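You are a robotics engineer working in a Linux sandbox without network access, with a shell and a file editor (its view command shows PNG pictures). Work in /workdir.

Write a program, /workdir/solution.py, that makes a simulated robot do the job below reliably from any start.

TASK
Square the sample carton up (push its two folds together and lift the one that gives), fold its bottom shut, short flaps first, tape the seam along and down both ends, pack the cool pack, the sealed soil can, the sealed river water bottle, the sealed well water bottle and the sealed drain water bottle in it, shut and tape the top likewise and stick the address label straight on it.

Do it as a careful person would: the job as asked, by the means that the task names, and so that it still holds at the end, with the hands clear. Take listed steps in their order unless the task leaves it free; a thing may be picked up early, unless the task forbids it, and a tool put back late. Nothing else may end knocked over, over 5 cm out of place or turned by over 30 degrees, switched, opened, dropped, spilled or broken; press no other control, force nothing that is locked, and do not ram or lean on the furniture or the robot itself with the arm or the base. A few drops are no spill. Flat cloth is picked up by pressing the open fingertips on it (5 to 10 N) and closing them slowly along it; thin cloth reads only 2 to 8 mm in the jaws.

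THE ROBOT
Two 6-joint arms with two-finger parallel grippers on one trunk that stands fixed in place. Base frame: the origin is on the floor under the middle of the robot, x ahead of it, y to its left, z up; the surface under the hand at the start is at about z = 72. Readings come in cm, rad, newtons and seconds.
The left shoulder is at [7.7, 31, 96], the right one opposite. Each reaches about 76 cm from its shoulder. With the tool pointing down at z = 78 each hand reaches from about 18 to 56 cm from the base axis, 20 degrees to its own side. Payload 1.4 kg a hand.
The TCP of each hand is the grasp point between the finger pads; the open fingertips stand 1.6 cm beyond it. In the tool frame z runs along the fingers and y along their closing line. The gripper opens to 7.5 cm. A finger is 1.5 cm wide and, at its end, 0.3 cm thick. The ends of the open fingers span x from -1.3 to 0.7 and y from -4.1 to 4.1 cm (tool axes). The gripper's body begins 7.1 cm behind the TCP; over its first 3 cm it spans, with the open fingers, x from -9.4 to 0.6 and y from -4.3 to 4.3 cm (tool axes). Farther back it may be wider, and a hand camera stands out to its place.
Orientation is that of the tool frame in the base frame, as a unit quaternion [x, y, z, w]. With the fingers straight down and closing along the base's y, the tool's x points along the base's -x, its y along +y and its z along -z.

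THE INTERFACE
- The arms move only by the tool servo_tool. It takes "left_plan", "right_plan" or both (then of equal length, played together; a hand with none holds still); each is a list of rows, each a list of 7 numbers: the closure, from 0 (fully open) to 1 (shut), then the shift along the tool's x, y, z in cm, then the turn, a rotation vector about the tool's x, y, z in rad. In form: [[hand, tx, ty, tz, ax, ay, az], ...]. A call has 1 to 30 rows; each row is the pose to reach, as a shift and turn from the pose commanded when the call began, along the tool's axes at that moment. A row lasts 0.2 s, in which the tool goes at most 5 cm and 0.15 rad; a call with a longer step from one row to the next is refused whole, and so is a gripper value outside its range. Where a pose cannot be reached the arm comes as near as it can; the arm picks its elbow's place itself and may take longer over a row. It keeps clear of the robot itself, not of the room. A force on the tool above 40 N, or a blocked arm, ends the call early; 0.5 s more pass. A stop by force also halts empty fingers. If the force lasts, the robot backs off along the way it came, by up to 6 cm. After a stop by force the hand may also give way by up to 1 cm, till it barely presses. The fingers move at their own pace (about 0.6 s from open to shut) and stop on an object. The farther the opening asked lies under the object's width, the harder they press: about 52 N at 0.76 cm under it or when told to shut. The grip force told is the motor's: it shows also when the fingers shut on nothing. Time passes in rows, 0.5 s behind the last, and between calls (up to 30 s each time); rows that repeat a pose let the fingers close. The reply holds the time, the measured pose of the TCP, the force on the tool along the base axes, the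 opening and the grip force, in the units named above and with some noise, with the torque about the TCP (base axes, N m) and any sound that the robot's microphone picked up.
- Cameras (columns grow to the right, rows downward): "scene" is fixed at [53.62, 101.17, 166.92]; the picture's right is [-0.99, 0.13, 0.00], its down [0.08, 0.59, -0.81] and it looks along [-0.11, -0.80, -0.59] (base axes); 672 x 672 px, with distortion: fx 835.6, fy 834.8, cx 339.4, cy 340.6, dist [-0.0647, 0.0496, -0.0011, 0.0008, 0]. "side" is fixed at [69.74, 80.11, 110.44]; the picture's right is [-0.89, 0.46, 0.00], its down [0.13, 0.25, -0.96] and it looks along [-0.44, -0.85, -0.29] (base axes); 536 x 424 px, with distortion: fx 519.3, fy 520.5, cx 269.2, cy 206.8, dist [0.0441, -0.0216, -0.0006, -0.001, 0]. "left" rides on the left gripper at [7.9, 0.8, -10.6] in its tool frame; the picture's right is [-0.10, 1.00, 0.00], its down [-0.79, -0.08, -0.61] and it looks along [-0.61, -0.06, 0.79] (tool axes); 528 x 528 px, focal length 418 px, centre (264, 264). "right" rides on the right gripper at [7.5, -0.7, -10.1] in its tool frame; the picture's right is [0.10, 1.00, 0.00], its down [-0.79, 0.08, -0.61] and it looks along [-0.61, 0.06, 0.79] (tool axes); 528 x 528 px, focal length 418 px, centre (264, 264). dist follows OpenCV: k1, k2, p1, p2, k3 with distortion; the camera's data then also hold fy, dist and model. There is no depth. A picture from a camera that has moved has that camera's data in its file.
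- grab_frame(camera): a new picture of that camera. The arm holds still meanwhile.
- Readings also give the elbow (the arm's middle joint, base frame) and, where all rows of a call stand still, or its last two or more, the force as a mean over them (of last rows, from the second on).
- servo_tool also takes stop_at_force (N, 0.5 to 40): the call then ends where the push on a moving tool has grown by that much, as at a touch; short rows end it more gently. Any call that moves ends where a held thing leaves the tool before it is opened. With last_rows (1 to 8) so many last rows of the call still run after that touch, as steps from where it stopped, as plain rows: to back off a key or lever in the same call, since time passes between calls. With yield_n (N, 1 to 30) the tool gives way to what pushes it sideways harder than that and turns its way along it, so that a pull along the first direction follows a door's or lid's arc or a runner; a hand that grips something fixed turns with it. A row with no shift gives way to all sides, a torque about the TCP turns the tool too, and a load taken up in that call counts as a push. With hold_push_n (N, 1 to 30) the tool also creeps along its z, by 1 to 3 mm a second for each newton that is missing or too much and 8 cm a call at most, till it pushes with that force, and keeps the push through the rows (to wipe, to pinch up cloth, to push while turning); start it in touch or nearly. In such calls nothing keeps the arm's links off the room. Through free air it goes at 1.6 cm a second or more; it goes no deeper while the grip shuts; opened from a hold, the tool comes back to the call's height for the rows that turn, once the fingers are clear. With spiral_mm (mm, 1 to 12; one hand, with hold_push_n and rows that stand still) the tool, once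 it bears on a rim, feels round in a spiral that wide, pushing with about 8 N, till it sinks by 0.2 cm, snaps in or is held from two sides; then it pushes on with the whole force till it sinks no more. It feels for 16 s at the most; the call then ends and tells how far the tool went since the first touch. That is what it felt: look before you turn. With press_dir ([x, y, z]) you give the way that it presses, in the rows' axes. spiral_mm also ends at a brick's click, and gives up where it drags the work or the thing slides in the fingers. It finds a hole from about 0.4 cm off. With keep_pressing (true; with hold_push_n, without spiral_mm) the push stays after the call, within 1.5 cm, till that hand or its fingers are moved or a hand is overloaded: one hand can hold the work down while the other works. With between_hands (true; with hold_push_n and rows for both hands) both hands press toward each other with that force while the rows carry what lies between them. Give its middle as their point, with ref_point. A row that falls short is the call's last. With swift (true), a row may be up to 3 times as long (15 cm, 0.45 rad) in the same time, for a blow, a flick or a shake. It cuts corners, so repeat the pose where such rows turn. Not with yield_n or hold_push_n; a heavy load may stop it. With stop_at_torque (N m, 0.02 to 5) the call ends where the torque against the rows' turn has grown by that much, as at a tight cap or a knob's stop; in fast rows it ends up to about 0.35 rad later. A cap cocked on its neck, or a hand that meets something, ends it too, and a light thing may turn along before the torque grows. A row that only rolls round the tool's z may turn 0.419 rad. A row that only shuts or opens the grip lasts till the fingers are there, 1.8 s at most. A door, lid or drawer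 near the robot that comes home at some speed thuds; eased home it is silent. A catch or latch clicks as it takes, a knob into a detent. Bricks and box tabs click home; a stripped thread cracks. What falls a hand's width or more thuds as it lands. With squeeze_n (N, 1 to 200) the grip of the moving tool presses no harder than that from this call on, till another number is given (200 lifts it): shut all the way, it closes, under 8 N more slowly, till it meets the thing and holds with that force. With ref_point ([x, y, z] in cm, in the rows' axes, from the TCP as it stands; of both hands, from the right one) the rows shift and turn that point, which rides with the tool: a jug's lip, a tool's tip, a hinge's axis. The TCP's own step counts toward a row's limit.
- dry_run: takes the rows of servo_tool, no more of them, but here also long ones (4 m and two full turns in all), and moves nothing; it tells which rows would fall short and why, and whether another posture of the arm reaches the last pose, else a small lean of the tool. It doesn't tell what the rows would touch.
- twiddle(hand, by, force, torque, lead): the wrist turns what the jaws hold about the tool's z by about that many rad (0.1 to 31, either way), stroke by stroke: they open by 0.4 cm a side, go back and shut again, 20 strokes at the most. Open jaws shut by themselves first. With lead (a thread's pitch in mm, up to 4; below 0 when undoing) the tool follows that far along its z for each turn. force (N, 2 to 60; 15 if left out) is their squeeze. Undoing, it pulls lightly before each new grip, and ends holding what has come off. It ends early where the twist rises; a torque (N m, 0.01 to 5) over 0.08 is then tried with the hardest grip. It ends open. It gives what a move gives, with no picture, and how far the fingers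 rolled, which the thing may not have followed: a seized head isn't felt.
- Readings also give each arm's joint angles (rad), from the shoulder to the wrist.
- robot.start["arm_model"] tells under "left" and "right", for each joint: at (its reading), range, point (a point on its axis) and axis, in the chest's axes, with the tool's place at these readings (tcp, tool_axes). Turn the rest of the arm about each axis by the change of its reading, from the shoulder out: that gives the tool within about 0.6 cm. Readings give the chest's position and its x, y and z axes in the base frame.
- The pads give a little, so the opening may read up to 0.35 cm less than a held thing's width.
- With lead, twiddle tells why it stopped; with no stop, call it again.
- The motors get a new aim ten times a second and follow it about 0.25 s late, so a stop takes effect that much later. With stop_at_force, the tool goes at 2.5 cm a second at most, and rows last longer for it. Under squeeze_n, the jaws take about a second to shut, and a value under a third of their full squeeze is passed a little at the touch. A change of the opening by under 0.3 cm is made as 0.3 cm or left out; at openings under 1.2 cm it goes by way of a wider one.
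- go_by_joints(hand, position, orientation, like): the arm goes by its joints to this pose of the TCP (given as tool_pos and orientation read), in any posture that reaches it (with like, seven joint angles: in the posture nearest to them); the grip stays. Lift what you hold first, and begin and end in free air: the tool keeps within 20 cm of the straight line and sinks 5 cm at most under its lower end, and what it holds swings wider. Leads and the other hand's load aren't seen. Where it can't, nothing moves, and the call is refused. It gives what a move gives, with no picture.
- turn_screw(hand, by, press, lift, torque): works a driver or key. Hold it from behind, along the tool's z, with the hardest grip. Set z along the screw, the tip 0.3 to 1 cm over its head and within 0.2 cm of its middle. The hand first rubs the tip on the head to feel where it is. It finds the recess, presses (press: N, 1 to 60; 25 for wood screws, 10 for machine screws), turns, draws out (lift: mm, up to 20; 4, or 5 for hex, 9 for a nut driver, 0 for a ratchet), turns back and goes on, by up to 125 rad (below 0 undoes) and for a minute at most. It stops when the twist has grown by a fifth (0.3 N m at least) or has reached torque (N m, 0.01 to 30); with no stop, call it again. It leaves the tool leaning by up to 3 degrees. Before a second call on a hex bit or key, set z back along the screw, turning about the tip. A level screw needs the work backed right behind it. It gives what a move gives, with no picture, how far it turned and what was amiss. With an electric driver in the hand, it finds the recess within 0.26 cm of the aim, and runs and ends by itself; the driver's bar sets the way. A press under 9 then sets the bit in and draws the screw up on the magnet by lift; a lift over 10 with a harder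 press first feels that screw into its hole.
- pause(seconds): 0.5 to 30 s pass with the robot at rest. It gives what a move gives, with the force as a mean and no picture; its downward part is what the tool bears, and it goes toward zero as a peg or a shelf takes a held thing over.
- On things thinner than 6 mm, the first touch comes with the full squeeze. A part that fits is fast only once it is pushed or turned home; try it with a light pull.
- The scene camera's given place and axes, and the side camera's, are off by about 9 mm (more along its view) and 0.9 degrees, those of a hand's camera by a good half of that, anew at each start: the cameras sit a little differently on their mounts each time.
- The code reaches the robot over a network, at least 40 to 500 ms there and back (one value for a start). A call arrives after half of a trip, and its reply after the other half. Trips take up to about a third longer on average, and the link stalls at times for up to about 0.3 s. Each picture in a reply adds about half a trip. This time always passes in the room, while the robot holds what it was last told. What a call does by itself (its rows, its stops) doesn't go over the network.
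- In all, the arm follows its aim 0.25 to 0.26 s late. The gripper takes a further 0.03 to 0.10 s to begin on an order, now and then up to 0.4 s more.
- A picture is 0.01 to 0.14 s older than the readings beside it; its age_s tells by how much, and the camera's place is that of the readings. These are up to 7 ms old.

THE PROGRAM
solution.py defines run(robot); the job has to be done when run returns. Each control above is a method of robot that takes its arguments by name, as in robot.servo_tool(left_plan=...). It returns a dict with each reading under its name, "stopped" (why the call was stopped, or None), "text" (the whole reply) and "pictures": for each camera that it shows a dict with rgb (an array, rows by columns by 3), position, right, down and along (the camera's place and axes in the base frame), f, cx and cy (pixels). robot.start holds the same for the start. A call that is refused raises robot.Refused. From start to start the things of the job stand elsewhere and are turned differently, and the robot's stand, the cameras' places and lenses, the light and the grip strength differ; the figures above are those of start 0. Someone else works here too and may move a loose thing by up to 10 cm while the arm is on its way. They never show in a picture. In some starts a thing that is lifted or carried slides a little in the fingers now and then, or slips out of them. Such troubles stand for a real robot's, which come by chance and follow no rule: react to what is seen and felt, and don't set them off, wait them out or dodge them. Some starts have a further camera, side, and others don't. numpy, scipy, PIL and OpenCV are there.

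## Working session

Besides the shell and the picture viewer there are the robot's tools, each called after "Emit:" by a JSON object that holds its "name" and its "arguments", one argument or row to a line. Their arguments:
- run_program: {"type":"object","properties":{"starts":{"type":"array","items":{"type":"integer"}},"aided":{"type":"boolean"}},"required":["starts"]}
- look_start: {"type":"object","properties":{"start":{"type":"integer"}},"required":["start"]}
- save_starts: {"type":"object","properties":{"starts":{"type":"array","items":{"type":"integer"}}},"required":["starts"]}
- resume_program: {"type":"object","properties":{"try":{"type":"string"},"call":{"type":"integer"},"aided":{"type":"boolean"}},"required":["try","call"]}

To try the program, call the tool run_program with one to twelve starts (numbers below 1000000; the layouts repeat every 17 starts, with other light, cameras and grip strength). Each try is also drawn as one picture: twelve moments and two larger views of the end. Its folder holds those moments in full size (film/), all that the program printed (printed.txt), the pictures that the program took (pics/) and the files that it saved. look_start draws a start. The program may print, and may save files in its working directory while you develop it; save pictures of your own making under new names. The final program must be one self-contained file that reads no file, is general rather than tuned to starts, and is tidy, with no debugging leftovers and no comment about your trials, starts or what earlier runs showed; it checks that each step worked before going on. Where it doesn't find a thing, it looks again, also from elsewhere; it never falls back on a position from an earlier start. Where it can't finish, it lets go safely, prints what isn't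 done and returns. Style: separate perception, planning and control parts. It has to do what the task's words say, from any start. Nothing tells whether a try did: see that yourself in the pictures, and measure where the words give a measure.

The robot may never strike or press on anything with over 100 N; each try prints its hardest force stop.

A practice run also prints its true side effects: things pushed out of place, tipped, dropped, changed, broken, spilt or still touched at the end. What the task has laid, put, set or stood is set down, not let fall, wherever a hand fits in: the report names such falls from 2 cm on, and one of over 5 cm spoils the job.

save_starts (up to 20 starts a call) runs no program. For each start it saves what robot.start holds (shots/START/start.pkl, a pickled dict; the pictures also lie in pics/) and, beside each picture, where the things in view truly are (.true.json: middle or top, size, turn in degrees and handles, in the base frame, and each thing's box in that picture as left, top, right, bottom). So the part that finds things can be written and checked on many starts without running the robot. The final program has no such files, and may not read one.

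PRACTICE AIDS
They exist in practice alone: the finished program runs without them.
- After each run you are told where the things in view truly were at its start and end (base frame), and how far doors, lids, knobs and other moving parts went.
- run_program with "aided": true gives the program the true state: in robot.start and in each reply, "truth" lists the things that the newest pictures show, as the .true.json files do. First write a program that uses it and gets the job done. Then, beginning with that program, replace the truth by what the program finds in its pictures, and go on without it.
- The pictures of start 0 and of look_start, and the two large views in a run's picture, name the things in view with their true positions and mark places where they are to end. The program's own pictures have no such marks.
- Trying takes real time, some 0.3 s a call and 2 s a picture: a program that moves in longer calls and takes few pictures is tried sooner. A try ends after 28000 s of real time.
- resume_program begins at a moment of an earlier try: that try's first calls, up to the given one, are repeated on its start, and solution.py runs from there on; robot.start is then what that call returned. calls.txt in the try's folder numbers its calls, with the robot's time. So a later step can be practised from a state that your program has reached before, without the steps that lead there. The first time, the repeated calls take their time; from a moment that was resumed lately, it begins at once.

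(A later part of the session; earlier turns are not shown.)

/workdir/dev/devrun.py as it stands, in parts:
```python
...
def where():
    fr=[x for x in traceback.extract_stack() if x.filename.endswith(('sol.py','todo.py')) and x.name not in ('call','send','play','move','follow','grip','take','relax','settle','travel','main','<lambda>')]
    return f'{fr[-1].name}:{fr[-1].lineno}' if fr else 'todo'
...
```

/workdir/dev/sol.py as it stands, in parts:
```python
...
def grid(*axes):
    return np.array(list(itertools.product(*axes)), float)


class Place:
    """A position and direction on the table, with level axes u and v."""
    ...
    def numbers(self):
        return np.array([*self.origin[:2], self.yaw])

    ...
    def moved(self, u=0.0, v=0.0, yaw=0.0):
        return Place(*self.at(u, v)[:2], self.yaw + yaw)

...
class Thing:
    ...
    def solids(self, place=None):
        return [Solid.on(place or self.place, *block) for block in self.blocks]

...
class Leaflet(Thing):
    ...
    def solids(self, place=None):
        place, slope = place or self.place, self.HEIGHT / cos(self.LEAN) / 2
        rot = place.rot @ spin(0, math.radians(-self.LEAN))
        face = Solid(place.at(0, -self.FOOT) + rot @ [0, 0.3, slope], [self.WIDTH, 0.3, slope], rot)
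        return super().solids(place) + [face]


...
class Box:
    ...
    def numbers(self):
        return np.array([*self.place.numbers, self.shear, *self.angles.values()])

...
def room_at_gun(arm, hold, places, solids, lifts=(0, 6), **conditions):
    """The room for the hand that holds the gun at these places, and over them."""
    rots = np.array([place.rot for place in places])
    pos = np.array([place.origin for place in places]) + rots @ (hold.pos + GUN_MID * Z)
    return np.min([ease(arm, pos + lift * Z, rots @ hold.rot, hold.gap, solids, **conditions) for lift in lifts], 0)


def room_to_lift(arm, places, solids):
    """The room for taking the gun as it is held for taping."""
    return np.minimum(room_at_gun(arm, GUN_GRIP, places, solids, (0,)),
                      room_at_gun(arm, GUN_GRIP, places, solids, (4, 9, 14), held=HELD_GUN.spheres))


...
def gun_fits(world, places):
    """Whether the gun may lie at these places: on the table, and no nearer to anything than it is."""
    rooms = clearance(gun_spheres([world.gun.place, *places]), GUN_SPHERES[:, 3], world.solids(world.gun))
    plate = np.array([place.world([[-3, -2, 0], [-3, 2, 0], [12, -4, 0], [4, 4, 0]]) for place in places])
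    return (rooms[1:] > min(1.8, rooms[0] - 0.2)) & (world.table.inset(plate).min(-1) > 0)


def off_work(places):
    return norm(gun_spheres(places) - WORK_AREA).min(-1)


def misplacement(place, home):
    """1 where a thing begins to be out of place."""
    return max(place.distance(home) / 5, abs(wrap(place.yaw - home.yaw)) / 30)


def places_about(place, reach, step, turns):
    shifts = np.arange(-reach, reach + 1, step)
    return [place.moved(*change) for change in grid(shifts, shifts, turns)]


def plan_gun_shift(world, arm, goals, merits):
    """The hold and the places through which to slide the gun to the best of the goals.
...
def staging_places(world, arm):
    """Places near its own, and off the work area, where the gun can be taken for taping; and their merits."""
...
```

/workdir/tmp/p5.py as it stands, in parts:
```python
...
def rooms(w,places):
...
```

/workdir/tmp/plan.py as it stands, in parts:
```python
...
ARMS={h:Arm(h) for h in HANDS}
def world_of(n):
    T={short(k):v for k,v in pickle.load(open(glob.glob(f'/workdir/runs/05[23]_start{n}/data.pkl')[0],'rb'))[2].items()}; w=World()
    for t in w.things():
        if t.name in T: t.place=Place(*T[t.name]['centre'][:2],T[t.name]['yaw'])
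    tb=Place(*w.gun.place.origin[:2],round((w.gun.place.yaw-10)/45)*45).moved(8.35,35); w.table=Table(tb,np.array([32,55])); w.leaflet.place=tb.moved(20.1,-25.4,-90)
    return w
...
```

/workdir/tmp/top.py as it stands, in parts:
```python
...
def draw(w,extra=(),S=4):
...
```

View /workdir/tmp/z.png

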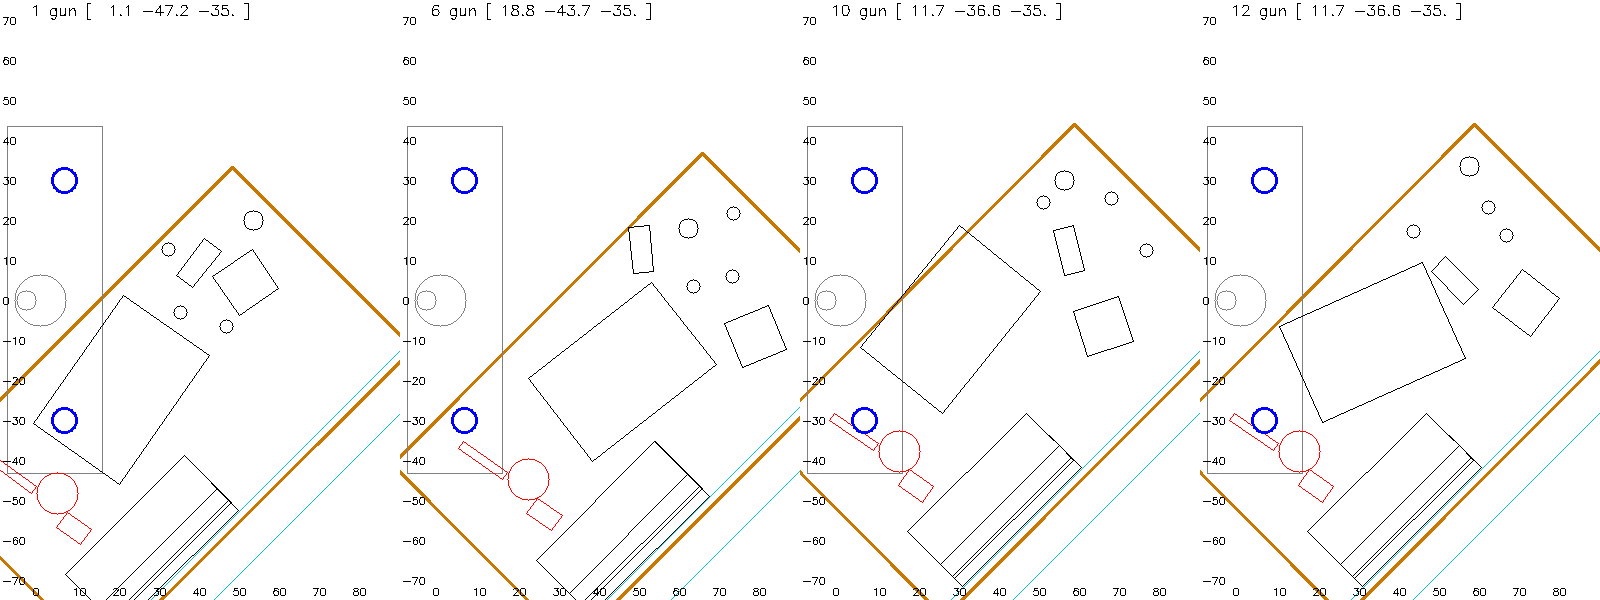

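```bash
cd /workdir/tmp; cat > g4.py <<'EOF'
from top import *
ims=[]
for n in map(int,sys.argv[1:]):
    w=world_of(n); w.gun_home=w.gun.place; arm=ARMS[RIGHT]; w.leaflet.place=w.leaflet.place.moved(-1,-.3)
    g=staging_places(w,arm); ex=[]
    print(n,'home',w.gun.place.numbers,'goals',g and len(g[0]),'holds at home',np.array([room_at_gun(arm,h,[w.gun.place],w.solids(w.gun))[0] for h in GUN_HOLDS]))
    if g:
        for i in np.argsort(-g[1])[:5]: print('   ',g[0][i].numbers,round(g[1][i],1),room_to_lift(arm,[g[0][i]],w.solids(w.gun)))
        for k in range(3):
            try:
                hold,path=plan_gun_shift(w,arm,*staging_places(w,arm)); w.gun.place=path[-1]; r=room_to_lift(arm,[w.gun.place],w.solids(w.gun))[0]
                print('  shift',GUN_HOLDS.index(hold),path[-1].numbers,r); ex+=[(s,(0,160,0)) for s in w.gun.solids()]
                if r>.6: break
            except Setback as e: print(e); break
    w.gun.place=w.gun_home; ims.append(draw(w,ex)[300:])
cv2.imwrite('z.png',np.hstack(ims))
EOF
python3 g4.py 1 6 10 12; grep -n "TRUNK\b\|SHOULDERS\|JOINT_LOW\|JOINT_HIGH" ../src/b_robot.py | head; ../dev/show trunk_clearance; sed -n '/^TRUNK/,/^def /p' ../src/b_robot.py | head -30
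```

```text
1 home [  1.1 -47.2 -35. ] goals 64 holds at home [-5.  -5.5 -5.5 -0.  -4.9 -5.  -5.4 -0.9  1.3 -0.1 -1.6 -3. ]
    [ -2.3 -52.1  -5. ] 8.9 [2.7]
    [ -2.3 -52.1   2.5] 8.2 [2.]
    [ -5.1 -52.6 -20. ] 8.1 [2.2]
    [ -5.1 -52.6 -12.5] 8.0 [2.2]
    [  3.7 -53.9  32.5] 7.8 [2.7]
  shift 8 [ -5.1 -52.6 -20. ] 2.2199823457133405
6 home [ 18.8 -43.7 -35. ] goals 41 holds at home [ -5.5 -10.3  -4.6  -4.3 -13.9  -4.  -16.    3.2   1.6  -0.1  -1.6  -4.1]
    [ 18.6 -50.9  25. ] 8.1 [2.6]
    [ 27.6 -45.  -87.5] 8.0 [2.3]
    [ 26.5 -46.7 -95. ] 7.9 [2.4]
    [ 22.6 -48.8  32.5] 7.8 [3.6]
    [ 23.7 -47.1  32.5] 7.8 [2.7]
  shift 7 [  25.4  -48.3 -110. ] 2.8502767192491048
10 home [ 11.7 -36.6 -35. ] goals None holds at home [ -4.4  -4.4  -4.3 -10.9  -4.8  -3.9 -12.5  -1.6  -0.6  -0.1  -1.6  -4. ]
12 home [ 11.7 -36.6 -35. ] goals None holds at home [ -4.4  -4.4  -4.3 -10.9  -4.8  -3.9 -12.5  -1.6  -0.6  -0.1  -1.6  -4. ]
5:JOINT_LOW = np.array([-2.583, -1.536, 0.035, -1.536, 0.035, -2.059])
6:JOINT_HIGH = np.array([3.019, 2.059, 3.054, 1.536, 3.107, 2.059])
31:TRUNK = [BEAM, Solid.post(0, 0, 6.5, 0, 85), Solid.post(-3.5, 0, 2.5, 85, 170)]
32:SHOULDERS = [Solid.post(6, y, 4.5, 85, 99) for y in (30, -30)]
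91:        return np.minimum(reading - JOINT_LOW, JOINT_HIGH - reading).min(-1)
126:    return np.minimum(clearance(spheres, RADII, TRUNK),
127:                      clearance(spheres[..., :outer, :], RADII[:outer], SHOULDERS))
# b_robot.py
def trunk_clearance(spheres):
    outer = len(HAND) + 6
    return np.minimum(clearance(spheres, RADII, TRUNK),
                      clearance(spheres[..., :outer, :], RADII[:outer], SHOULDERS))
TRUNK = [BEAM, Solid.post(0, 0, 6.5, 0, 85), Solid.post(-3.5, 0, 2.5, 85, 170)]
SHOULDERS = [Solid.post(6, y, 4.5, 85, 99) for y in (30, -30)]


def hand_spheres(pos, rot, gap):
```

```bash
cd /workdir/tmp; cat > g5.py <<'EOF'
from top import *
n=int(sys.argv[1]); w=world_of(n); w.gun_home=w.gun.place; arm=ARMS[RIGHT]; w.leaflet.place=w.leaflet.place.moved(-1,-.3)
w.items=[]; flat=w.flat.place; w.flat.place=None
ims=[]
for yaw in np.arange(-150,100,15):
    P=[Place(x,y,yaw) for x in np.arange(-6,50,1.5) for y in np.arange(-62,-5,1.5)]
    P=[p for p,f in zip(P,gun_fits(w,P)) if f]
    if not P: continue
    r=room_to_lift(arm,P,w.solids(w.gun)); ok=[(p,x) for p,x in zip(P,r) if x>.5]
    ok.sort(key=lambda a:-min(a[1],2.6)-off_work([a[0]])[0]/4)
    print(yaw,len(P),len(ok),round(r.max(),1),*[(p.numbers[:2],round(float(x),1),round(float(off_work([p])[0]))) for p,x in ok[:3]])
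EOF
python3 g5.py 10
```

```text
-150 583 33 3.2 (array([ 34.5, -29. ]), 2.5, 13) (array([ 36. , -27.5]), 3.2, 12) (array([ 34.5, -27.5]), 2.5, 11)
-135 599 50 3.6 (array([ 33., -29.]), 2.2, 11) (array([ 34.5, -27.5]), 3.6, 9) (array([ 33. , -27.5]), 2.2, 9)
-120 624 84 3.6 (array([ 22.5, -39.5]), 0.6, 25) (array([ 24., -38.]), 0.8, 23) (array([ 22.5, -38. ]), 0.5, 24)
-105 602 135 3.6 (array([ 25.5, -35. ]), 2.8, 22) (array([ 24. , -36.5]), 1.4, 24) (array([ 27. , -33.5]), 2.3, 20)
-90 583 158 3.6 (array([ 27., -32.]), 2.2, 22) (array([ 28.5, -30.5]), 3.6, 20) (array([ 27. , -30.5]), 2.2, 22)
-75 558 99 3.6 (array([ 31.5, -24.5]), 3.2, 19) (array([ 31.5, -23. ]), 3.2, 18) (array([ 30., -26.]), 1.7, 21)
-60 513 59 3.6 (array([ 34.5, -17. ]), 3.3, 11) (array([ 33. , -18.5]), 1.8, 13) (array([ 34.5, -15.5]), 3.3, 10)
-45 504 55 3.6 (array([ 36. , -12.5]), 2.7, 6) (array([ 49.5, -17. ]), 2.4, 6) (array([ 46.5, -14. ]), 2.5, 6)
-30 526 62 3.6 (array([ 43.5, -14. ]), 2.9, 4) (array([ 42., -14.]), 3.2, 4) (array([ 40.5, -14. ]), 2.5, 5)
-15 525 13 2.6 (array([37.5, -6.5]), 2.6, 2) (array([37.5, -8. ]), 2.0, 2) (array([39. , -6.5]), 1.8, 2)
0 531 0 -0.0
15 552 0 -0.0
30 586 0 -0.0
45 626 14 3.1 (array([ 34.5, -29. ]), 3.1, 14) (array([ 34.5, -30.5]), 2.2, 16) (array([ 33. , -30.5]), 2.1, 16)
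60 636 46 3.6 (array([ 31.5, -27.5]), 2.9, 10) (array([ 30. , -30.5]), 1.7, 13) (array([ 31.5, -29. ]), 2.0, 12)
75 609 116 3.6 (array([ 27., -29.]), 2.0, 13) (array([ 24. , -33.5]), 0.6, 18) (array([ 25.5, -32. ]), 1.1, 16)
90 577 160 3.6 (array([25.5, -9.5]), 3.4, 17) (array([ 25.5, -12.5]), 3.4, 17) (array([ 25.5, -11. ]), 3.4, 17)
```

```bash
cd /workdir/tmp; cat p5.py | head -30; cat > g6.py <<'EOF'
from top import *
from p5 import rooms
ims=[]
for n,W in ((10,Place(42,-10,-60)),(10,Place(43,-12,-55)),(10,Place(41,-8,-64))):
    w=world_of(n); w.gun_home=w.gun.place; arm=ARMS[RIGHT]; w.leaflet.place=w.leaflet.place.moved(-1,-.3); w.items=[]
    w.carton=Box(W,90); w.carton.angles=dict(zip(SIDES,(80,45,80,45.))); ex=[]
    R=rooms(w,[W]); print({k:round(float(v[0]),1) for k,v in R.items() if v[0]<2})
    g=staging_places(w,arm)
    for i in np.argsort(-g[1])[:5]: print('   ',g[0][i].numbers,round(g[1][i],1),room_to_lift(arm,[g[0][i]],w.solids(w.gun)))
    for k in range(3):
        try:
            hold,path=plan_gun_shift(w,arm,*staging_places(w,arm)); w.gun.place=path[-1]; r=room_to_lift(arm,[w.gun.place],w.solids(w.gun))[0]
            print('  shift',GUN_HOLDS.index(hold),path[-1].numbers,r,[room_at_gun(arm,hold,[p],w.solids(w.gun))[0].round(1).item() for p in path]); ex+=[(s,(0,160,0)) for s in w.gun.solids()]
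            if r>.6: break
        except Setback as e: print(e); break
    R=rooms(w,[W]); print({k:round(float(v[0]),1) for k,v in R.items() if v[0]<2})
    goals = places_about(w.gun_home, 2, 1, np.arange(-12, 13, 6))
    for limit in (0.45, 0.65, 0.75):
        if misplacement(w.gun.place, w.gun_home) > limit:
            hold,path=plan_gun_shift(w,arm,goals,-3*np.array([misplacement(g,w.gun_home) for g in goals])); w.gun.place=path[-1]
            print('  back',GUN_HOLDS.index(hold),path[-1].numbers,misplacement(w.gun.place, w.gun_home),[room_at_gun(arm,hold,[p],w.solids(w.gun))[0].round(1).item() for p in path])
    ims.append(draw(w,ex)[240:])
cv2.imwrite('z.png',np.hstack(ims))
EOF
python3 g6.py
```

```text
from plan import *
names={id(SKI_ON):'ski',id(ROLL_LONG[FAR_SIDE]):'rF',id(ROLL_LONG[NEAR_SIDE]):'rN',id(SHUT_LONG[LEFT]):'sL',id(SHUT_LONG[RIGHT]):'sR',id(TAPE_SEAM):'tp',id(FOLD_SHORT[LEFT]):'fL',id(FOLD_SHORT[RIGHT]):'fR',id(BACK_WALL[LEFT]):'bL',id(BACK_WALL[RIGHT]):'bR',id(REACH_IN):'in',id(TURN_OVER[LEFT]):'tL',id(TURN_OVER[RIGHT]):'tR',id(RAISE_BOX[RIGHT]):'up'}
def rooms(w,places):
    box=Box(HOME,90); R={}; fx=w.fixtures()
    turning=[(m,{'work':swing_of(box)}) for m in TURN_OVER.values()]
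    for tag,subject,steps in (('',box.upright(),[(REACH_IN,{})]+box_steps(box.upright())),("'",box,box_steps(box)+turning),('',(after_swing(HOME),box.upright()),[(RAISE_BOX[RIGHT],{})])):
        for m,c in steps: R[names[id(m)]+tag]=m.rate(ARMS[m.hand],subject,fx,places,**c)[1]
    foot, floor = patch((-12, 12), (-8.4, 8.4), 3.0, 2.6), patch((-12.5, 12.5), (-12.5, 9), 3.0, 2.6)
    R['tab']=np.array([w.table.inset(p.world(floor)).min()+1 for p in places]); R['fix']=np.array([clearance(p.world(floor),0.,fx)-.5 for p in places])
    R['home']=np.array([clearance(p.world(foot),0.,w.gun.solids(w.gun_home))+1.8 for p in places])
    A=np.min(list(R.values()),0)
    R['pin']=np.array([min(PIN_DOWN.rate(ARMS[LEFT],t,fx,other=taping_spheres(ARMS[RIGHT],t))[1][0] for t in (box.at(p),box.at(p).upright())) if a>-1 else 9 for p,a in zip(places,A)])
    R['hold']=np.array([plan_holding(w,ARMS,p)[1] if a>-1 else 9 for p,a in zip(places,A)])
    return R
if __name__=='__main__':
  for n in map(int,sys.argv[1].split(',')):
    w=world_of(n); w.gun_home=w.gun.place; arm=ARMS[RIGHT]
    g=staging_places(w,arm)
    try: w.gun.place=plan_gun_shift(w,arm,*g)[1][-1]
    except Exception as e: print('nogun')
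    xs,ys=np.arange(38,49,2),np.arange(-6,-23,-4)
    for yaw in map(int,sys.argv[2:]):
        places=[Place(x,y,yaw) for y in ys for x in xs]; R=rooms(w,places); K=list(R); A=np.array([R[k] for k in K]); print(n,'yaw',yaw,'x',xs)
        for i,y in enumerate(ys):
            print(f'{y:4d}',' | '.join(f"{K[A[:,n].argmin()]:>4s}{A[:,n].min():5.1f}" for n in range(i*len(xs),(i+1)*len(xs))))
{'in': 0.9, 'tp': 0.5, 'bR': 1.7, "tR'": 0.8, 'pin': 0.9}
    [  23.3  -37.4 -110. ] 5.2 [1.5]
    [  24.5  -35.8 -102.5] 4.9 [1.5]
    [ 25.6 -34.1 -95. ] 4.2 [1.2]
no way to shift the tape gun
{'in': 0.9, 'tp': 0.5, 'bR': 1.7, "tR'": 0.8, 'pin': 0.9}
{'in': 0.4, 'tp': 0.3, 'bR': -1.5, "bR'": 0.2, "tR'": -1.3}
    [  23.3  -37.4 -110. ] 5.2 [1.5]
    [  24.5  -35.8 -102.5] 4.8 [1.4]
no way to shift the tape gun
{'in': 0.4, 'tp': 0.3, 'bR': -1.5, "bR'": 0.2, "tR'": -1.3}
{'in': 1.2, 'tp': -0.9, "tp'": 0.6, 'pin': -1.3}
    [  23.3  -37.4 -110. ] 5.2 [1.5]
    [  24.5  -35.8 -102.5] 4.6 [1.2]
    [ 25.6 -34.1 -95. ] 4.1 [1.1]
    [ 26.8 -32.5 -87.5] 3.7 [1.]
no way to shift the tape gun
{'in': 1.2, 'tp': -0.9, "tp'": 0.6, 'pin': -1.3}
```

```bash
cd /workdir/tmp; cat > g7.py <<'EOF'
from top import *
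import scipy.ndimage as nd
n=10; W=Place(42,-10,-60)
w=world_of(n); w.gun_home=w.gun.place; arm=ARMS[RIGHT]; w.leaflet.place=w.leaflet.place.moved(-1,-.3); w.items=[]
w.carton=Box(W,90); w.carton.angles=dict(zip(SIDES,(80,45,80,45.)))
H=w.gun.place; ax=[np.arange(-9,22,1.5),np.arange(-15,16,1.5),np.arange(-97.5,130,7.5)]
G=grid(*ax); P=[Place(*(H.numbers+g)) for g in G]; t=time.time()
fit=gun_fits(w,P); idx=np.flatnonzero(fit); Q=[P[i] for i in idx]; print(len(P),len(Q),time.time()-t)
S=w.solids(w.gun); R=np.full((len(GUN_HOLDS),len(P)),-9.); R0=R.copy(); L=np.full(len(P),-9.)
for k,h in enumerate(GUN_HOLDS): R[k,idx]=room_at_gun(arm,h,Q,S); R0[k,idx]=room_at_gun(arm,h,Q,S,(0,))
L[idx]=room_to_lift(arm,Q,S); print(time.time()-t)
sh=[len(a) for a in ax]; pickle.dump((ax,R.reshape(-1,*sh),R0.reshape(-1,*sh),L.reshape(sh),fit.reshape(sh)),open('gg.pkl','wb'))
s=(6,10,13)
for name,A in (('R',R),('R0',R0)):
  for thr in (-.8,-.3,0,.5):
    ok=(A.max(0)>thr).reshape(sh); ok[s]=True; lab,_=nd.label(ok,np.ones((3,3,3))); reach=(lab==lab[s]).ravel()
    best=np.argsort(-np.where(reach,L,-9))[:3]
    print(name,thr,reach.sum(),[(P[i].numbers,round(L[i],1)) for i in best if reach[i]])
EOF
python3 g7.py
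```

```text
13671 6618 0.305922269821167
5.645850419998169
R -0.8 3815 [(array([ 25.2, -27.6,  92.5]), np.float64(2.0)), (array([ 25.2, -29.1,  85. ]), np.float64(1.9)), (array([ 23.7, -29.1,  92.5]), np.float64(1.5))]
R -0.3 3310 [(array([ 25.2, -27.6,  92.5]), np.float64(2.0)), (array([ 25.2, -29.1,  85. ]), np.float64(1.9)), (array([ 23.7, -29.1,  92.5]), np.float64(1.5))]
R 0 2872 [(array([ 25.2, -27.6,  92.5]), np.float64(2.0)), (array([ 25.2, -29.1,  85. ]), np.float64(1.9)), (array([ 23.7, -29.1,  92.5]), np.float64(1.5))]
R 0.5 2440 [(array([ 25.2, -27.6,  92.5]), np.float64(2.0)), (array([ 25.2, -29.1,  85. ]), np.float64(1.9)), (array([ 23.7, -29.1,  92.5]), np.float64(1.5))]
R0 -0.8 4889 [(array([ 25.2, -27.6,  92.5]), np.float64(2.0)), (array([ 25.2, -29.1,  85. ]), np.float64(1.9)), (array([ 23.7, -29.1,  92.5]), np.float64(1.5))]
R0 -0.3 3932 [(array([ 25.2, -27.6,  92.5]), np.float64(2.0)), (array([ 25.2, -29.1,  85. ]), np.float64(1.9)), (array([ 23.7, -29.1,  92.5]), np.float64(1.5))]
R0 0 3027 [(array([ 25.2, -27.6,  92.5]), np.float64(2.0)), (array([ 25.2, -29.1,  85. ]), np.float64(1.9)), (array([ 23.7, -29.1,  92.5]), np.float64(1.5))]
R0 0.5 2549 [(array([ 25.2, -27.6,  92.5]), np.float64(2.0)), (array([ 25.2, -29.1,  85. ]), np.float64(1.9)), (array([ 23.7, -29.1,  92.5]), np.float64(1.5))]
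```

```bash
cd /workdir/runs; ls | tail -20 | tr '\n' ' '; for s in 41 36; do echo; echo ---- $s; awk '/^== checkpoint .* 14 stick/{p=1} p' 132_start$s/log.txt | cut -c1-190 | head -48; done; grep "^F " 132_start41/log.txt 132_start36/log.txt
```

```text
127_start39 128_start39 129_start30 130_start30 131_start30 132_start36 132_start37 132_start38 132_start40 132_start41 132_start42 132_start43 132_start48 132_start49 132_start51 132_start52 132_start56 133_start41 134_start56 135_start38 
---- 41

---- 36
== checkpoint 755 14 stick the label on  cpu=1 t=1792
#758 look_at:2362 R 22,-49,92 e-0.0,0.2,-0.2 a0 g7.5 
   find tape gun [ 10.  -54.3 351.8] err [ 0.2 -0.1 -0.2] [0.73, 0.52]
#760 grasp_gun:2955 R 22,-60,81 e-0.1,0.3,-0.2 a0 g4.6 
#763 descend:768 R 23,-60,76 e0.0,0.4,-0.1 a0 g4.6 
#764 descend:770 R 23,-60,75 e0.1,0.3,-0.1 a0 g4.6 
#765 grasp_gun:2959 R 23,-60,75 e0.1,0.3,-0.1 a0 g2.3 
#766 shift_gun:2972 R 20,-61,75 e0.1,-0.4,-0.1 a1 g1.4 
#767 release_gun:2966 R 20,-61,75 e-0.1,-0.3,-0.1 a1 g4.6 
#768 release_gun:2967 R 20,-61,82 e-0.3,0.0,-0.2 a1 g4.6 
#770 look_at:2362 R 13,-56,94 e0.0,0.1,-0.0 a0 g7.5 
   find tape gun [  9.4 -55.8 346.3] err [0.5 0.1 0.3] [0.67, 0.53]
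#772 grasp_gun:2955 R 21,-63,81 e-0.1,0.2,-0.1 a0 g4.6 
#775 descend:768 R 21,-63,76 e-0.1,0.2,-0.1 a0 g4.6 
#776 descend:770 R 21,-63,75 e-0.1,0.2,-0.1 a0 g4.6 
#777 grasp_gun:2959 R 21,-63,75 e-0.2,0.2,-0.2 a0 g2.3 
#778 shift_gun:2972 R 20,-61,75 e-0.1,-0.4,-0.2 a1 g1.4 
#779 release_gun:2966 R 20,-61,75 e-0.0,-0.4,-0.2 a1 g4.6 
#780 release_gun:2967 R 20,-61,82 e-0.1,0.1,-0.2 a1 g4.6 
#782 look_at:2362 R 14,-56,93 e0.0,0.1,-0.1 a0 g7.5 
   find tape gun [  9.2 -55.7 346.6] err [0.5 0.2 0.6] [0.65, 0.52]
#784 grasp_gun:2955 R 21,-63,81 e-0.1,0.3,-0.3 a0 g4.6 
#787 descend:768 R 21,-63,76 e-0.1,0.1,-0.1 a0 g4.6 
#788 descend:770 R 21,-63,75 e-0.1,0.3,-0.2 a0 g4.6 
#789 grasp_gun:2959 R 21,-63,75 e-0.1,0.2,-0.2 a1 g2.3 
#790 shift_gun:2972 R 20,-61,75 e-0.1,-0.2,-0.2 a1 g1.4 
#791 release_gun:2966 R 20,-61,75 e-0.1,-0.1,-0.2 a1 g4.6 
#792 release_gun:2967 R 20,-61,82 e-0.1,0.1,-0.3 a0 g4.6 
#794 look_at:2362 R 11,-56,94 e-0.1,0.1,-0.1 a0 g7.5 
   find tape gun [  9.2 -55.6 346.8] err [0.6 0.2 0.8] [0.56, 0.54]
Setback while trying to put the tape gun back: the tape gun is not back in its place
#797 let_go:3331 L 37,51,111 e-0.2,0.1,0.5 a1 g0.8 | R 11,-56,94 e-0.1,0.1,-0.1 a0 g7.5 
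#798 withdraw:2327 R 11,-56,94 e-0.1,0.1,-0.1 a0 g7.5 
#799 withdraw:2327 L 37,51,111 e-0.2,0.1,0.5 a1 g2.5 
#800 park:2311 R 37,-51,111 e-0.0,0.2,-0.5 a1 g7.5 
#802 look_at:2362 R 34,-19,106 e-0.0,0.1,-0.0 a0 g7.5 
   box  [ 42.4 -11.4 -59.8  90.6  84.2  91.5  83.1  88.8] err [ 0.   0.1 -0.8  0.7 -5.6  1.4 -6.7 -0.8] (np.float64(1.047008547008547), 2)
#806 look_at:2362 R 14,-52,98 e-0.1,0.3,-0.1 a1 g7.5 
#807 look_at:2362 R 14,-52,98 e-0.1,0.3,-0.1 a1 g7.5 
   find tape gun [  9.1 -55.8 346.2] err [ 0.5 -0.   0.2] [0.64, 0.68]
#809 grasp_gun:2955 R 21,-63,81 e0.0,0.1,-0.1 a0 g4.6 
#812 descend:768 R 21,-62,76 e0.0,0.2,-0.1 a0 g4.6 
#813 descend:770 R 21,-62,75 e0.0,0.2,-0.2 a0 g4.6 
#814 grasp_gun:2959 R 21,-62,75 e-0.0,0.2,-0.1 a0 g2.3 
#815 shift_gun:2972 R 20,-61,75 e-0.1,-0.3,-0.2 a1 g1.4 
#816 release_gun:2966 R 20,-61,75 e-0.0,-0.3,-0.2 a1 g4.6 
#817 release_gun:2967 R 20,-61,82 e-0.1,0.1,-0.3 a1 g4.6 
#819 look_at:2362 R 16,-57,94 e-0.0,0.2,-0.2 a0 g7.5 
132_start41/log.txt:F [ 41.5  -4.  -69. ] W [ 40. -10. -60.] gun [ 35.8 -33.4 -54.6] [ 44.4 -26.9  11.5]
132_start36/log.txt:F [  43.  -18. -105.] W [ 42. -12. -60.] gun [ 10.1 -54.  355.6] [ 12.  -50.7 325.4]
```

```bash
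cd /workdir; cat src/c_control.py src/j_worker.py | grep -v '^\s*$'
```

```text
# =====================================================================================================
# Control
# =====================================================================================================
CREEP = 0.25                             # cm in a row: slow enough to touch hard things gently
NO_SPHERES = np.zeros((0, 4))
class Stopped(Setback):
    """The robot ended a move early."""
class Load:
    """What a hand holds: its weight, its centre and covering spheres, in the tool frame."""
    def __init__(self, weight=0.0, centre=ZERO, spheres=NO_SPHERES):
        self.weight, self.centre, self.spheres = weight, centre, spheres
    def wrench(self, rot):
        force = self.weight * Z + 0 * rot[..., 0]
        return np.concatenate([force, np.cross(rot @ self.centre / 100, force)], -1)
class Hands:
    """Moves both hands to true poses, allowing for the arms' offsets, softness and friction."""
    ROW_SHIFT, ROW_TURN, CALL_ROWS = 4.5, 0.14, 30
    def __init__(self, robot):
        self.robot, self.reading = robot, robot.start
        self.arms = {hand: Arm(hand) for hand in HANDS}
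        self.loads = {hand: Load() for hand in HANDS}
        self.drag = {hand: np.zeros(6) for hand in HANDS}       # -1..1: which way each joint last moved
        self.droop = {hand: np.zeros(6) for hand in HANDS}      # how far the joints rest off their command
        self.command = {hand: self.read_pose(hand) for hand in HANDS}
        self.targets = {hand: Target(*self.command[hand], FULL_GAP) for hand in HANDS}
        self.adrift = set()                                     # hands whose command is not exactly known
        self.sounds = ''
    def call(self, name, **arguments):
        try:
            reply = getattr(self.robot, name)(**arguments)
        except self.robot.Refused as refusal:
            raise Setback(f'{name} was refused: {refusal}') from None
        if 'left_tool_pos' in reply:
            self.reading = reply
        self.sounds += reply['text']
        return reply
    # ---- readings
    def read_pose(self, hand):
        rot = Rotation.from_quat(self.reading[hand + '_orientation']).as_matrix()
        return np.array(self.reading[hand + '_tool_pos'], float), rot
    def read_joints(self, hand):
        return self.arms[hand].solve(*self.read_pose(hand))[0]
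    def wrench(self, hand):
        target = self.targets[hand]
        return target.wrench + self.loads[hand].wrench(target.rot)
    def joints(self, hand):
        q = self.read_joints(hand)
        return q + self.arms[hand].bending(q, self.wrench(hand), self.drag[hand])
    def pose(self, hand):
        """Where the hand truly is."""
        return Target(*self.arms[hand].pose(self.joints(hand)), self.gap(hand))
    def gap(self, hand):
        return float(self.reading[hand + '_finger_gap'])
    def lag(self, hand, offset=TIP):
        """How far a point of the tool has stayed off its target."""
        return self.pose(hand).point(offset) - self.targets[hand].point(offset)
    def spheres(self, hand):
        """Centres and radii that cover an arm and its load."""
        pose, held = self.pose(hand), self.loads[hand].spheres
        centres = self.arms[hand].spheres(self.joints(hand), self.gap(hand))
        return np.vstack([centres, pose.pos + held[:, :3] @ pose.rot.T]), np.r_[WIDE_RADII, held[:, 3]]
    def heard(self, word):
        return word in self.sounds
    # ---- moves
    def adopt(self, hand):
        """Take the present pose as the hand's target."""
        pose = self.pose(hand)
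        self.targets[hand] = Target(pose.pos, pose.rot, self.targets[hand].gap)
    def anchor(self, hand):
        """In free air: rows are relative, so after a stop the command is given once as an absolute pose."""
        if hand in self.adrift:
            pos, rot = self.command[hand]
            with suppress(Setback):
                self.call('go_by_joints', hand=hand, position=pos.tolist(), like=list(self.reading[hand + '_joint angles']),
                          orientation=Rotation.from_matrix(rot).as_quat().tolist())
                self.adrift.remove(hand)
    def move(self, speed=2.0, turn_rate=7.0, ramp=1.0, rest=1, options=None, **ways):
        """Go straight through each hand's way points, the hands in step.
        speed, turn_rate and ramp bound the cm, degrees and newtons of change in one row.
        """
        ways = {hand: way if isinstance(way, list) else [way] for hand, way in ways.items()}
        now = {hand: self.targets[hand] for hand in ways}
        paths = {hand: [] for hand in ways}
        for index in range(max(map(len, ways.values()))):
            ahead, rows = {}, 1
            for hand, way in ways.items():
                a, b = now[hand], way[min(index, len(way) - 1)]
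                ahead[hand] = b if b.gap is not None else b.opened(a.gap)
                rows = max(rows, norm(b.pos - a.pos) / speed, norm(b.wrench[:3] - a.wrench[:3]) / ramp,
                           math.degrees(norm(to_rotvec(a.rot.T @ b.rot))) / turn_rate)
            rows = math.ceil(rows - 1e-6)
            for hand in ways:
                paths[hand] += [now[hand].toward(ahead[hand], (row + 1) / rows) for row in range(rows)]
            now = ahead
        self.play({hand: path + path[-1:] * rest for hand, path in paths.items()}, options)
    def follow(self, hand, postures, gap, pace=1.0):
        """Go through postures, straight in joint space."""
        arm, path, self.droop[hand] = self.arms[hand], [], np.zeros(6)
        for a, b in zip(postures, postures[1:]):
            line = arm.pose(np.linspace(a, b, 8))[0]
            rows = math.ceil(max(np.abs(b - a).max() / 0.11, norm(np.diff(line, axis=0)).sum() / 3.5, 1) / pace)
            path += [Target(*arm.pose(a + (b - a) * min(1, row / rows)), gap) for row in range(1, rows + 2)]
        self.play({hand: path + path[-1:]})
    def grip(self, hand, gap, rest=2, **options):
        self.play({hand: [self.targets[hand].opened(gap)] * (1 + rest)}, options)
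    def bear_down(self, hand, force):
        """Press down where the hand is, but not so hard that the robot takes the arm's giving for a jam."""
        arm, target = self.arms[hand], self.targets[hand].slack()
        q = arm.solve(target.pos, target.rot)[0]
        give = norm(arm.pose(q + arm.torques(q, target.pushing(-Z).wrench) / STIFFNESS)[0] - target.pos)
        for share in (1, 0.85, 0.7):
            with suppress(Stopped):
                return self.move(**{hand: target.pushing(-share * min(force, 9.6 / give) * Z)})
        raise Setback('the hand cannot bear down')
    def relax(self, *hands):
        """Let the hands' push fade."""
        self.move(**{hand: self.targets[hand].slack() for hand in hands})
    def settle(self, *hands, within=0.5):
        """In free air: learn how far the joints rest off their targets and make up for it."""
        off = [hand for hand in hands if norm(self.lag(hand)) > within]
        for hand in off:
            target = self.targets[hand]
            error = self.arms[hand].solve(target.pos, target.rot)[0] - self.joints(hand)
            error[np.abs(error) < 0.004] = 0
            self.droop[hand] = np.clip(self.droop[hand] + 0.85 * error, -0.035, 0.035)
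            self.drag[hand] = np.where(error, np.sign(error), self.drag[hand])
        if off:
            self.move(**{hand: self.targets[hand] for hand in off})
    def descend(self, hand, *way):
        """Come down to a target that lies close over something hard."""
        self.move(1.2, **{hand: [*way[:-1], way[-1].raised(1.4)]})
        self.settle(hand, within=0.4)
        self.move(CREEP, **{hand: way[-1]})
    def skim(self, hand, start, way):
        """Go a level way in short steps, keeping the height closely, till something holds the hand back."""
        trim = 0.0
        for distance in np.arange(0, norm(way), 0.6):
            self.move(CREEP, **{hand: start.shifted(distance * unit(way) + trim * Z)})
            if self.lag(hand) @ unit(way) < -0.7:
                return
            trim -= 0.7 * (self.lag(hand)[2] + trim)
        raise Setback('nothing was felt')
    def commands(self, hand, path):
        """The poses to ask for so that the soft arm comes to the path's targets."""
        arm, path = self.arms[hand], [self.targets[hand]] + path
        rots = np.array([target.rot for target in path])
        q, leeway = arm.solve(np.array([target.pos for target in path]), rots)
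        if leeway.min() < min(leeway[0], 0) - 0.15:
            raise Setback('a way is out of reach')
        wrench = np.array([target.wrench for target in path]) + self.loads[hand].wrench(rots)
        drags = [self.drag[hand]]
        for step in np.diff(q, axis=0):
            drags.append(np.clip(drags[-1] + step / math.radians(0.4), -1, 1))
        self.drag[hand], drags = drags[-1], np.array(drags)
        q += arm.torques(q, wrench) / STIFFNESS + STICTION * drags + self.droop[hand] - arm.bending(q, wrench, drags)
        return list(zip(*arm.pose(np.clip(q[1:], JOINT_LOW + 0.01, JOINT_HIGH - 0.01))))
    def play(self, paths, options=None):
        """Send each hand's targets as rows; a row is split where its command would step too far."""
        wanted = {hand: self.commands(hand, path) for hand, path in paths.items()}
        now, rows = {hand: self.command[hand] for hand in paths}, []
        for index in range(len(next(iter(paths.values())))):
            steps = {hand: (wanted[hand][index][0] - pos, to_rotvec(rot.T @ wanted[hand][index][1]))
                     for hand, (pos, rot) in now.items()}
            parts = math.ceil(max(1, *(max(norm(shift) / self.ROW_SHIFT, norm(twist) / self.ROW_TURN)
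                                       for shift, twist in steps.values())))
            for share in np.arange(1, parts + 1) / parts:
                rows.append({hand: (pos + share * steps[hand][0], rot @ from_rotvec(share * steps[hand][1]),
                                    paths[hand][index]) for hand, (pos, rot) in now.items()})
            now = {hand: wanted[hand][index] for hand in paths}
        for first in range(0, len(rows), self.CALL_ROWS):
            self.send(rows[first:first + self.CALL_ROWS], options or {})
    def send(self, rows, options):
        plans = {}
        for hand in rows[0]:
            origin, axes = self.command[hand]
            plans[hand + '_plan'] = [
                [float(np.clip(1 - target.gap / FULL_GAP, 0, 1)), *((pos - origin) @ axes).tolist(),
                 *to_rotvec(axes.T @ rot).tolist()] for pos, rot, target in (row[hand] for row in rows)]
        reply = self.call('servo_tool', **plans, **options)
        for hand, (pos, rot, target) in rows[-1].items():
            self.command[hand], self.targets[hand] = (pos, rot), target
        trouble = reply['stopped'] or next((key for key in reply if 'out of reach' in key), None)
        if trouble:
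            for hand in HANDS if reply['stopped'] else rows[-1]:
                self.command[hand] = self.read_pose(hand)
                self.adopt(hand)
                self.adrift.add(hand)
            raise Stopped(trouble)
# =====================================================================================================
# The job
# =====================================================================================================
OVERVIEWS = {LEFT: [((35, 42, 124), (45, 42)), ((42, 25, 124), (58, 18)), ((36, 14, 124), (38, -2))],
             RIGHT: [((20, -60, 117), (12, -54)), ((38, -38, 124), (45, -40)), ((34, -18, 122), (32, -18))]}
class Worker:
    """The robot with its senses and its map of the table: travelling, looking and finding."""
    def __init__(self, robot):
        self.hands = Hands(robot)
        self.eyes = Eyes(self.hands)
        self.world = World()
        self.arms = self.hands.arms
        self.work = None                        # where the box is worked on
        self.zone = NO_SPHERES                  # the space that is to be kept free for that
        self.last_seen = self.world.flat        # the carton, as the cameras last showed it
        self.scores = {}
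    # ---- travelling
    def travel(self, hand, goal, gap=None, without=()):
        """Take a hand round all obstacles to a target or a posture."""
        hands, arm, exact = self.hands, self.arms[hand], isinstance(goal, Target)
        if exact:
            gap = goal.gap
            goal, leeway = arm.solve(goal.pos, goal.rot)
            if leeway < -0.06:
                raise Setback('a pose is out of reach')
        now = hands.targets[hand]
        gap = now.gap if gap is None else gap
        solids, other, widest = self.world.solids(*without), hands.spheres(OTHER[hand]), max(gap, hands.gap(hand))
        route = plan_route(arm, arm.solve(now.pos, now.rot)[0], goal,
                           lambda q: room_left(arm, q, widest, solids, other=other, held=hands.loads[hand].spheres))
        hands.follow(hand, route, gap, 0.6 if hands.loads[hand].weight else 1.0)
        if not exact:
            hands.anchor(hand)
        if exact:
            hands.settle(hand)
    def park(self, *hands):
        for hand in hands:
            if np.abs(self.hands.joints(hand) - PARKED).max() > 0.1:
                self.travel(hand, PARKED)
    def approach(self, **targets):
        """Bring hands to their targets; an arm that stands in the way is parked first."""
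        for hand, target in targets.items():
            arm = self.arms[hand]
            there = arm.spheres(arm.solve(target.pos, target.rot)[0], target.gap)
            if separation(there, WIDE_RADII, *self.hands.spheres(OTHER[hand])) < (8 if hand in list(targets)[:1] else 1):
                self.park(OTHER[hand])
            self.travel(hand, target)
    def withdraw(self, hand):
        """Open a pinch and draw the hand back from whatever it touches; a load is only lifted clear."""
        hands, arm, loaded = self.hands, self.arms[hand], self.hands.loads[hand].weight
        if not loaded:
            with suppress(Stopped):
                hands.grip(hand, min(FULL_GAP, max(hands.targets[hand].gap, hands.gap(hand) + 1.6)))
        solids = self.world.solids(*[self.world.gun] * (loaded > 1), *self.world.items * (loaded > 0))
        for back, up in ((0 if loaded else 4.5, 0), (0, 6), (0, 6), (0, 6)):
            if room_left(arm, hands.joints(hand), hands.gap(hand), solids, held=hands.loads[hand].spheres) > 2.5:
                return
            goal = hands.targets[hand].backed(back).raised(up)
            if ease(arm, goal.pos[None], goal.rot[None], goal.gap, [], other=hands.spheres(OTHER[hand]))[0] > -1:
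                with suppress(Setback):
                    hands.move(1.0, **{hand: goal})
    # ---- looking
    def overview(self, hand, eye, spot):
        """The easiest posture that puts a hand's camera at `eye`, looking at a spot on the table."""
        arm, (offset, tilt) = self.arms[hand], self.eyes.mount(hand)
        line = np.array([*spot, TABLE_Z]) - eye
        rot = aim(bearing(line), np.degrees(np.arcsin(-unit(line)[2])), np.arange(0, 360, 10)) @ spin(0, -0.1) @ tilt.T
        pos = eye - rot @ offset
        q = arm.solve(pos, rot)[0]
        return q[(np.minimum(ease(arm, pos, rot, FULL_GAP, []), 4) - 0.3 * np.abs(q[:, 5])).argmax()]
    def look_at(self, hand, points, distances=(25, 38), without=(), unlike=()):
        """A picture from a viewpoint that shows as many of the points as may be, away from earlier ones."""
        arm, points = self.arms[hand], np.atleast_2d(points)
        q, seen, eyes = sample_views(arm, self.eyes.mount(hand), points.mean(0, keepdims=True), distances,
                                     self.world.solids(), self.hands.spheres(OTHER[hand]), 1500)
        if not len(q):
            return None
        x, y, _ = np.moveaxis(image_points(arm, self.eyes.mount(hand), q, points), -1, 0)
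        seen = (np.abs(x) < 0.6) & (y > -0.6) & (y < np.where(np.abs(x) < 0.2, 0.3, -0.1))
        seen &= in_sight(eyes, points, self.world.solids(*without))
        score = (4 * seen.mean(1) + unit(eyes - points.mean(0))[:, 2]
                 - norm((q - self.hands.joints(hand)) * JOINT_SWEEP) / 80)
        for picture in unlike:
            score -= np.maximum(0, 1 - norm(eyes - picture.pos) / 20)
        self.travel(hand, q[score.argmax()], FULL_GAP)
        return self.eyes.take(hand)
    # ---- the first survey
    def survey(self):
        """Calibrate arms and cameras, and map the table."""
        world, pictures = self.world, []
        for views in zip(OVERVIEWS[LEFT], OVERVIEWS[RIGHT]):
            for hand, view in zip(HANDS, views):
                self.hands.follow(hand, [self.hands.joints(hand), self.overview(hand, *view)], FULL_GAP)
                pictures.append(self.eyes.take(hand))
        pictures.append(self.eyes.take('scene'))
        singles = [Survey([picture], (40, 0), 65) for picture in pictures]
        for bottle in world.bottles:
            bottle.place = consensus(bottle, singles)
        world.carton.place = Survey(pictures, (35, -5), 65).search(world.carton, np.arange(-195, -14, 6))[0]
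        landmarks = [thing for thing in (world.carton, *world.bottles) if thing.place is not None]
        sightings = self.sight_all(landmarks, pictures)
        calibrate(self.eyes, pictures, sightings)
        self.map_table(pictures)
        spots = np.vstack([world.carton.place.world(cuboid(FLAT_ENDS, (-FLAT_SIDE, FLAT_SIDE), (2,)))]
                          + [bottle.place.at(0, 0, 8.5) for bottle in world.bottles if bottle.place is not None])
        for hand in HANDS:
            self.park(OTHER[hand])
            for posture in calibration_views(self.arms[hand], self.eyes.mount(hand), spots, world.solids(),
                                             self.hands.spheres(OTHER[hand]), 6):
                self.travel(hand, posture)
                pictures.append(self.eyes.take(hand))
                sightings += self.sight_all(landmarks, pictures[-1:])
        self.park(RIGHT)
        pictures.append(self.eyes.take('scene'))
        self.residual = calibrate(self.eyes, pictures, sightings + self.sight_all(landmarks, pictures[-1:]))
        for hand in HANDS:
            self.hands.adopt(hand)
        for hand in (RIGHT, LEFT, None):
            doubtful = self.map_table(pictures)
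            if not doubtful:
                return
            for thing in doubtful if hand else ():
                picture = self.look_at(hand, self.outline_points(thing), (30, 45), (thing,), pictures)
                pictures += [picture] if picture else []
                self.park(hand)
        raise Setback(f'the {doubtful[0].name} is not to be seen')
    @staticmethod
    def sight_all(things, pictures):
        sightings = [(thing, picture, sight(thing, picture)) for thing in things for picture in pictures]
        return [sighting for sighting in sightings if sighting[2] is not None]
    def map_table(self, pictures):
        """Find the table and all things on it. Returns those that don't show clearly."""
        world, survey = self.world, Survey(pictures, (35, -5), 90)
        world.table = find_table(survey)
        facing = world.table.place.yaw - 90
        cells = np.dstack([survey.points, np.full(survey.points.shape[:2], TABLE_Z)])
        allowed = world.table.inset(cells) > 0
        turns = {world.leaflet: facing + np.arange(-12, 13, 4), world.carton: facing + np.arange(-90, 90, 5)}
        doubtful = []
        for thing in [world.leaflet, world.carton, world.feeder, world.gun, *world.bottles, *world.items[:2]]:
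            place, score = survey.search(thing, turns.get(thing), allowed)
            thing.place, quality = measure(thing, place, pictures)
            self.scores[thing.name] = score, quality
            doubtful += [thing] * (not is_clear(score, quality))
            for solid in thing.solids():
                allowed &= solid.distance(cells) > 0
        return doubtful
    # ---- finding things again
    def search_near(self, thing, pictures, reach=15, turns=36):
        """Where the pictures show a thing that may have been shifted a little, and how clearly."""
        world, survey = self.world, Survey(pictures, thing.place.origin, reach + thing.radius)
        cells = np.dstack([survey.points, np.full(survey.points.shape[:2], TABLE_Z)])
        allowed = norm(cells - thing.place.origin) < reach
        allowed &= clearance(cells[..., None, :] + Z / 2, 0.0, world.solids(thing, world.carton, *world.items)) > 0
        return survey.search(thing, thing.place.yaw + np.arange(-turns, turns + 1, 4) if thing.period else None, allowed)
    def outline_points(self, thing):
        corners = np.vstack([solid.centre + (CORNERS * solid.half) @ solid.rot.T for solid in thing.solids()])
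        return corners[corners[:, 2] > TABLE_Z + 0.5] + Z
    def views_of(self, thing, distances, hands=HANDS):
        """More and more pictures of a thing: yields all that were taken so far."""
        pictures = [self.eyes.take('scene')]
        for hand in sorted(hands, key=lambda hand: norm(self.arms[hand].base - thing.place.origin)) * 2:
            picture = self.look_at(hand, self.outline_points(thing), distances, (thing,), pictures)
            if picture:
                pictures.append(picture)
                yield pictures
    def find(self, thing, hands=HANDS):
        """Measure a thing anew; from more viewpoints, and further round, as long as it doesn't show clearly."""
        for pictures in self.views_of(thing, (20 + thing.radius / 2, 32 + thing.radius / 2), hands):
            for reach, turns in ((15, 36), (24, 180)):
                fits = []
                for form in thing.forms():
                    place, score = self.search_near(form, pictures, reach, turns if form is thing else 180)
                    fits.append((score, *measure(form, place, pictures), form))
                score, place, quality, form = max(fits, key=lambda fit: fit[0] + fit[2])
                self.scores[thing.name] = score, quality
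                if is_clear(score, quality):
                    vars(thing).update(vars(form), place=place)
                    return
        raise Setback(f'the {thing.name} is not to be seen')
    def check_things(self):
        """A glance from the scene camera, to follow whatever has been moved."""
        world, pictures = self.world, [self.eyes.take('scene')]
        for thing in world.loose():
            points = thing.place.world(thing.pattern[0][0])
            shown = in_sight(pictures[0].pos[None], points, world.solids(thing))[0] & (pictures[0].classes_at(points) != HIDDEN)
            if shown.mean() > 0.8 and self.search_near(thing, pictures, 2, 4)[1] < 0.3:
                place, score = self.search_near(thing, pictures)
                if score > 0.5:
                    thing.place = place
                with suppress(Setback):
                    self.find(thing)
    def confirm(self, thing, *hands):
        """From where the hands wait: make sure that a thing is still in its place, and measure it once more."""
        pictures = [self.eyes.take(name) for name in ('scene', *hands)]
        (_, anywhere), (_, here) = self.search_near(thing, pictures, 12, 20), self.search_near(thing, pictures, 2, 4)
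        self.scores[thing.name] = anywhere, here
        if anywhere > max(here + 0.15, 0.3):
            raise Setback(f'the {thing.name} is not where it was')
        return measure(thing, thing.place, pictures, 0.7)[0]
    def find_box(self, shear=6, flaps=10, hands=HANDS, or_else=()):
        """Measure the opened carton anew; its shear and its flaps may have changed by about so much."""
        world = self.world
        for pictures in self.views_of(world.carton, (36, 50), hands):
            box, quality = locate_box([world.carton, *or_else], pictures, [3, 3, 8, shear] + [flaps] * 4)
            self.scores['box'] = quality, len(pictures)
            if quality > 0.55:
                world.carton, self.last_seen = box, box.at()
                return box
        raise Setback('the carton is not to be seen as expected')
    def find_carton(self):
        """Find the carton after a setback: it may be as it was last seen, as it was to be, or in between."""
        world = self.world
        guesses = [Box(state.place, 4, lying=True) if state is world.flat else state
                   for state in (world.carton, self.last_seen)]
        world.carton, *others = guesses + [box.at(shear=40) for box in guesses if box.shear < 10]
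        if max(box.angles[FAR_SIDE] for box in guesses) > 60:
            others += world.carton.sprung()
        box = self.find_box(15 if world.carton.on_flaps else 2, 3 if world.carton.lying else 15, or_else=others)
        if box.lying and box.shear < 9:
            world.carton = self.last_seen = world.flat
            world.flat.place = box.place
            self.find(world.flat)
    def confirm_box(self, *hands, flaps=0):
        """From where the hands wait: make sure that the carton is still in its place."""
        box = self.world.carton
        seen, _ = locate_box([box], [self.eyes.take(name) for name in ('scene', *hands)], [3, 3, 6, 0] + [flaps] * 4)
        self.scores['box'] = seen.numbers - box.numbers
        if seen.place.distance(box.place) > 1.8 or abs(seen.place.yaw - box.place.yaw) > 7:
            raise Setback('the carton is not where it was')
        return seen
```

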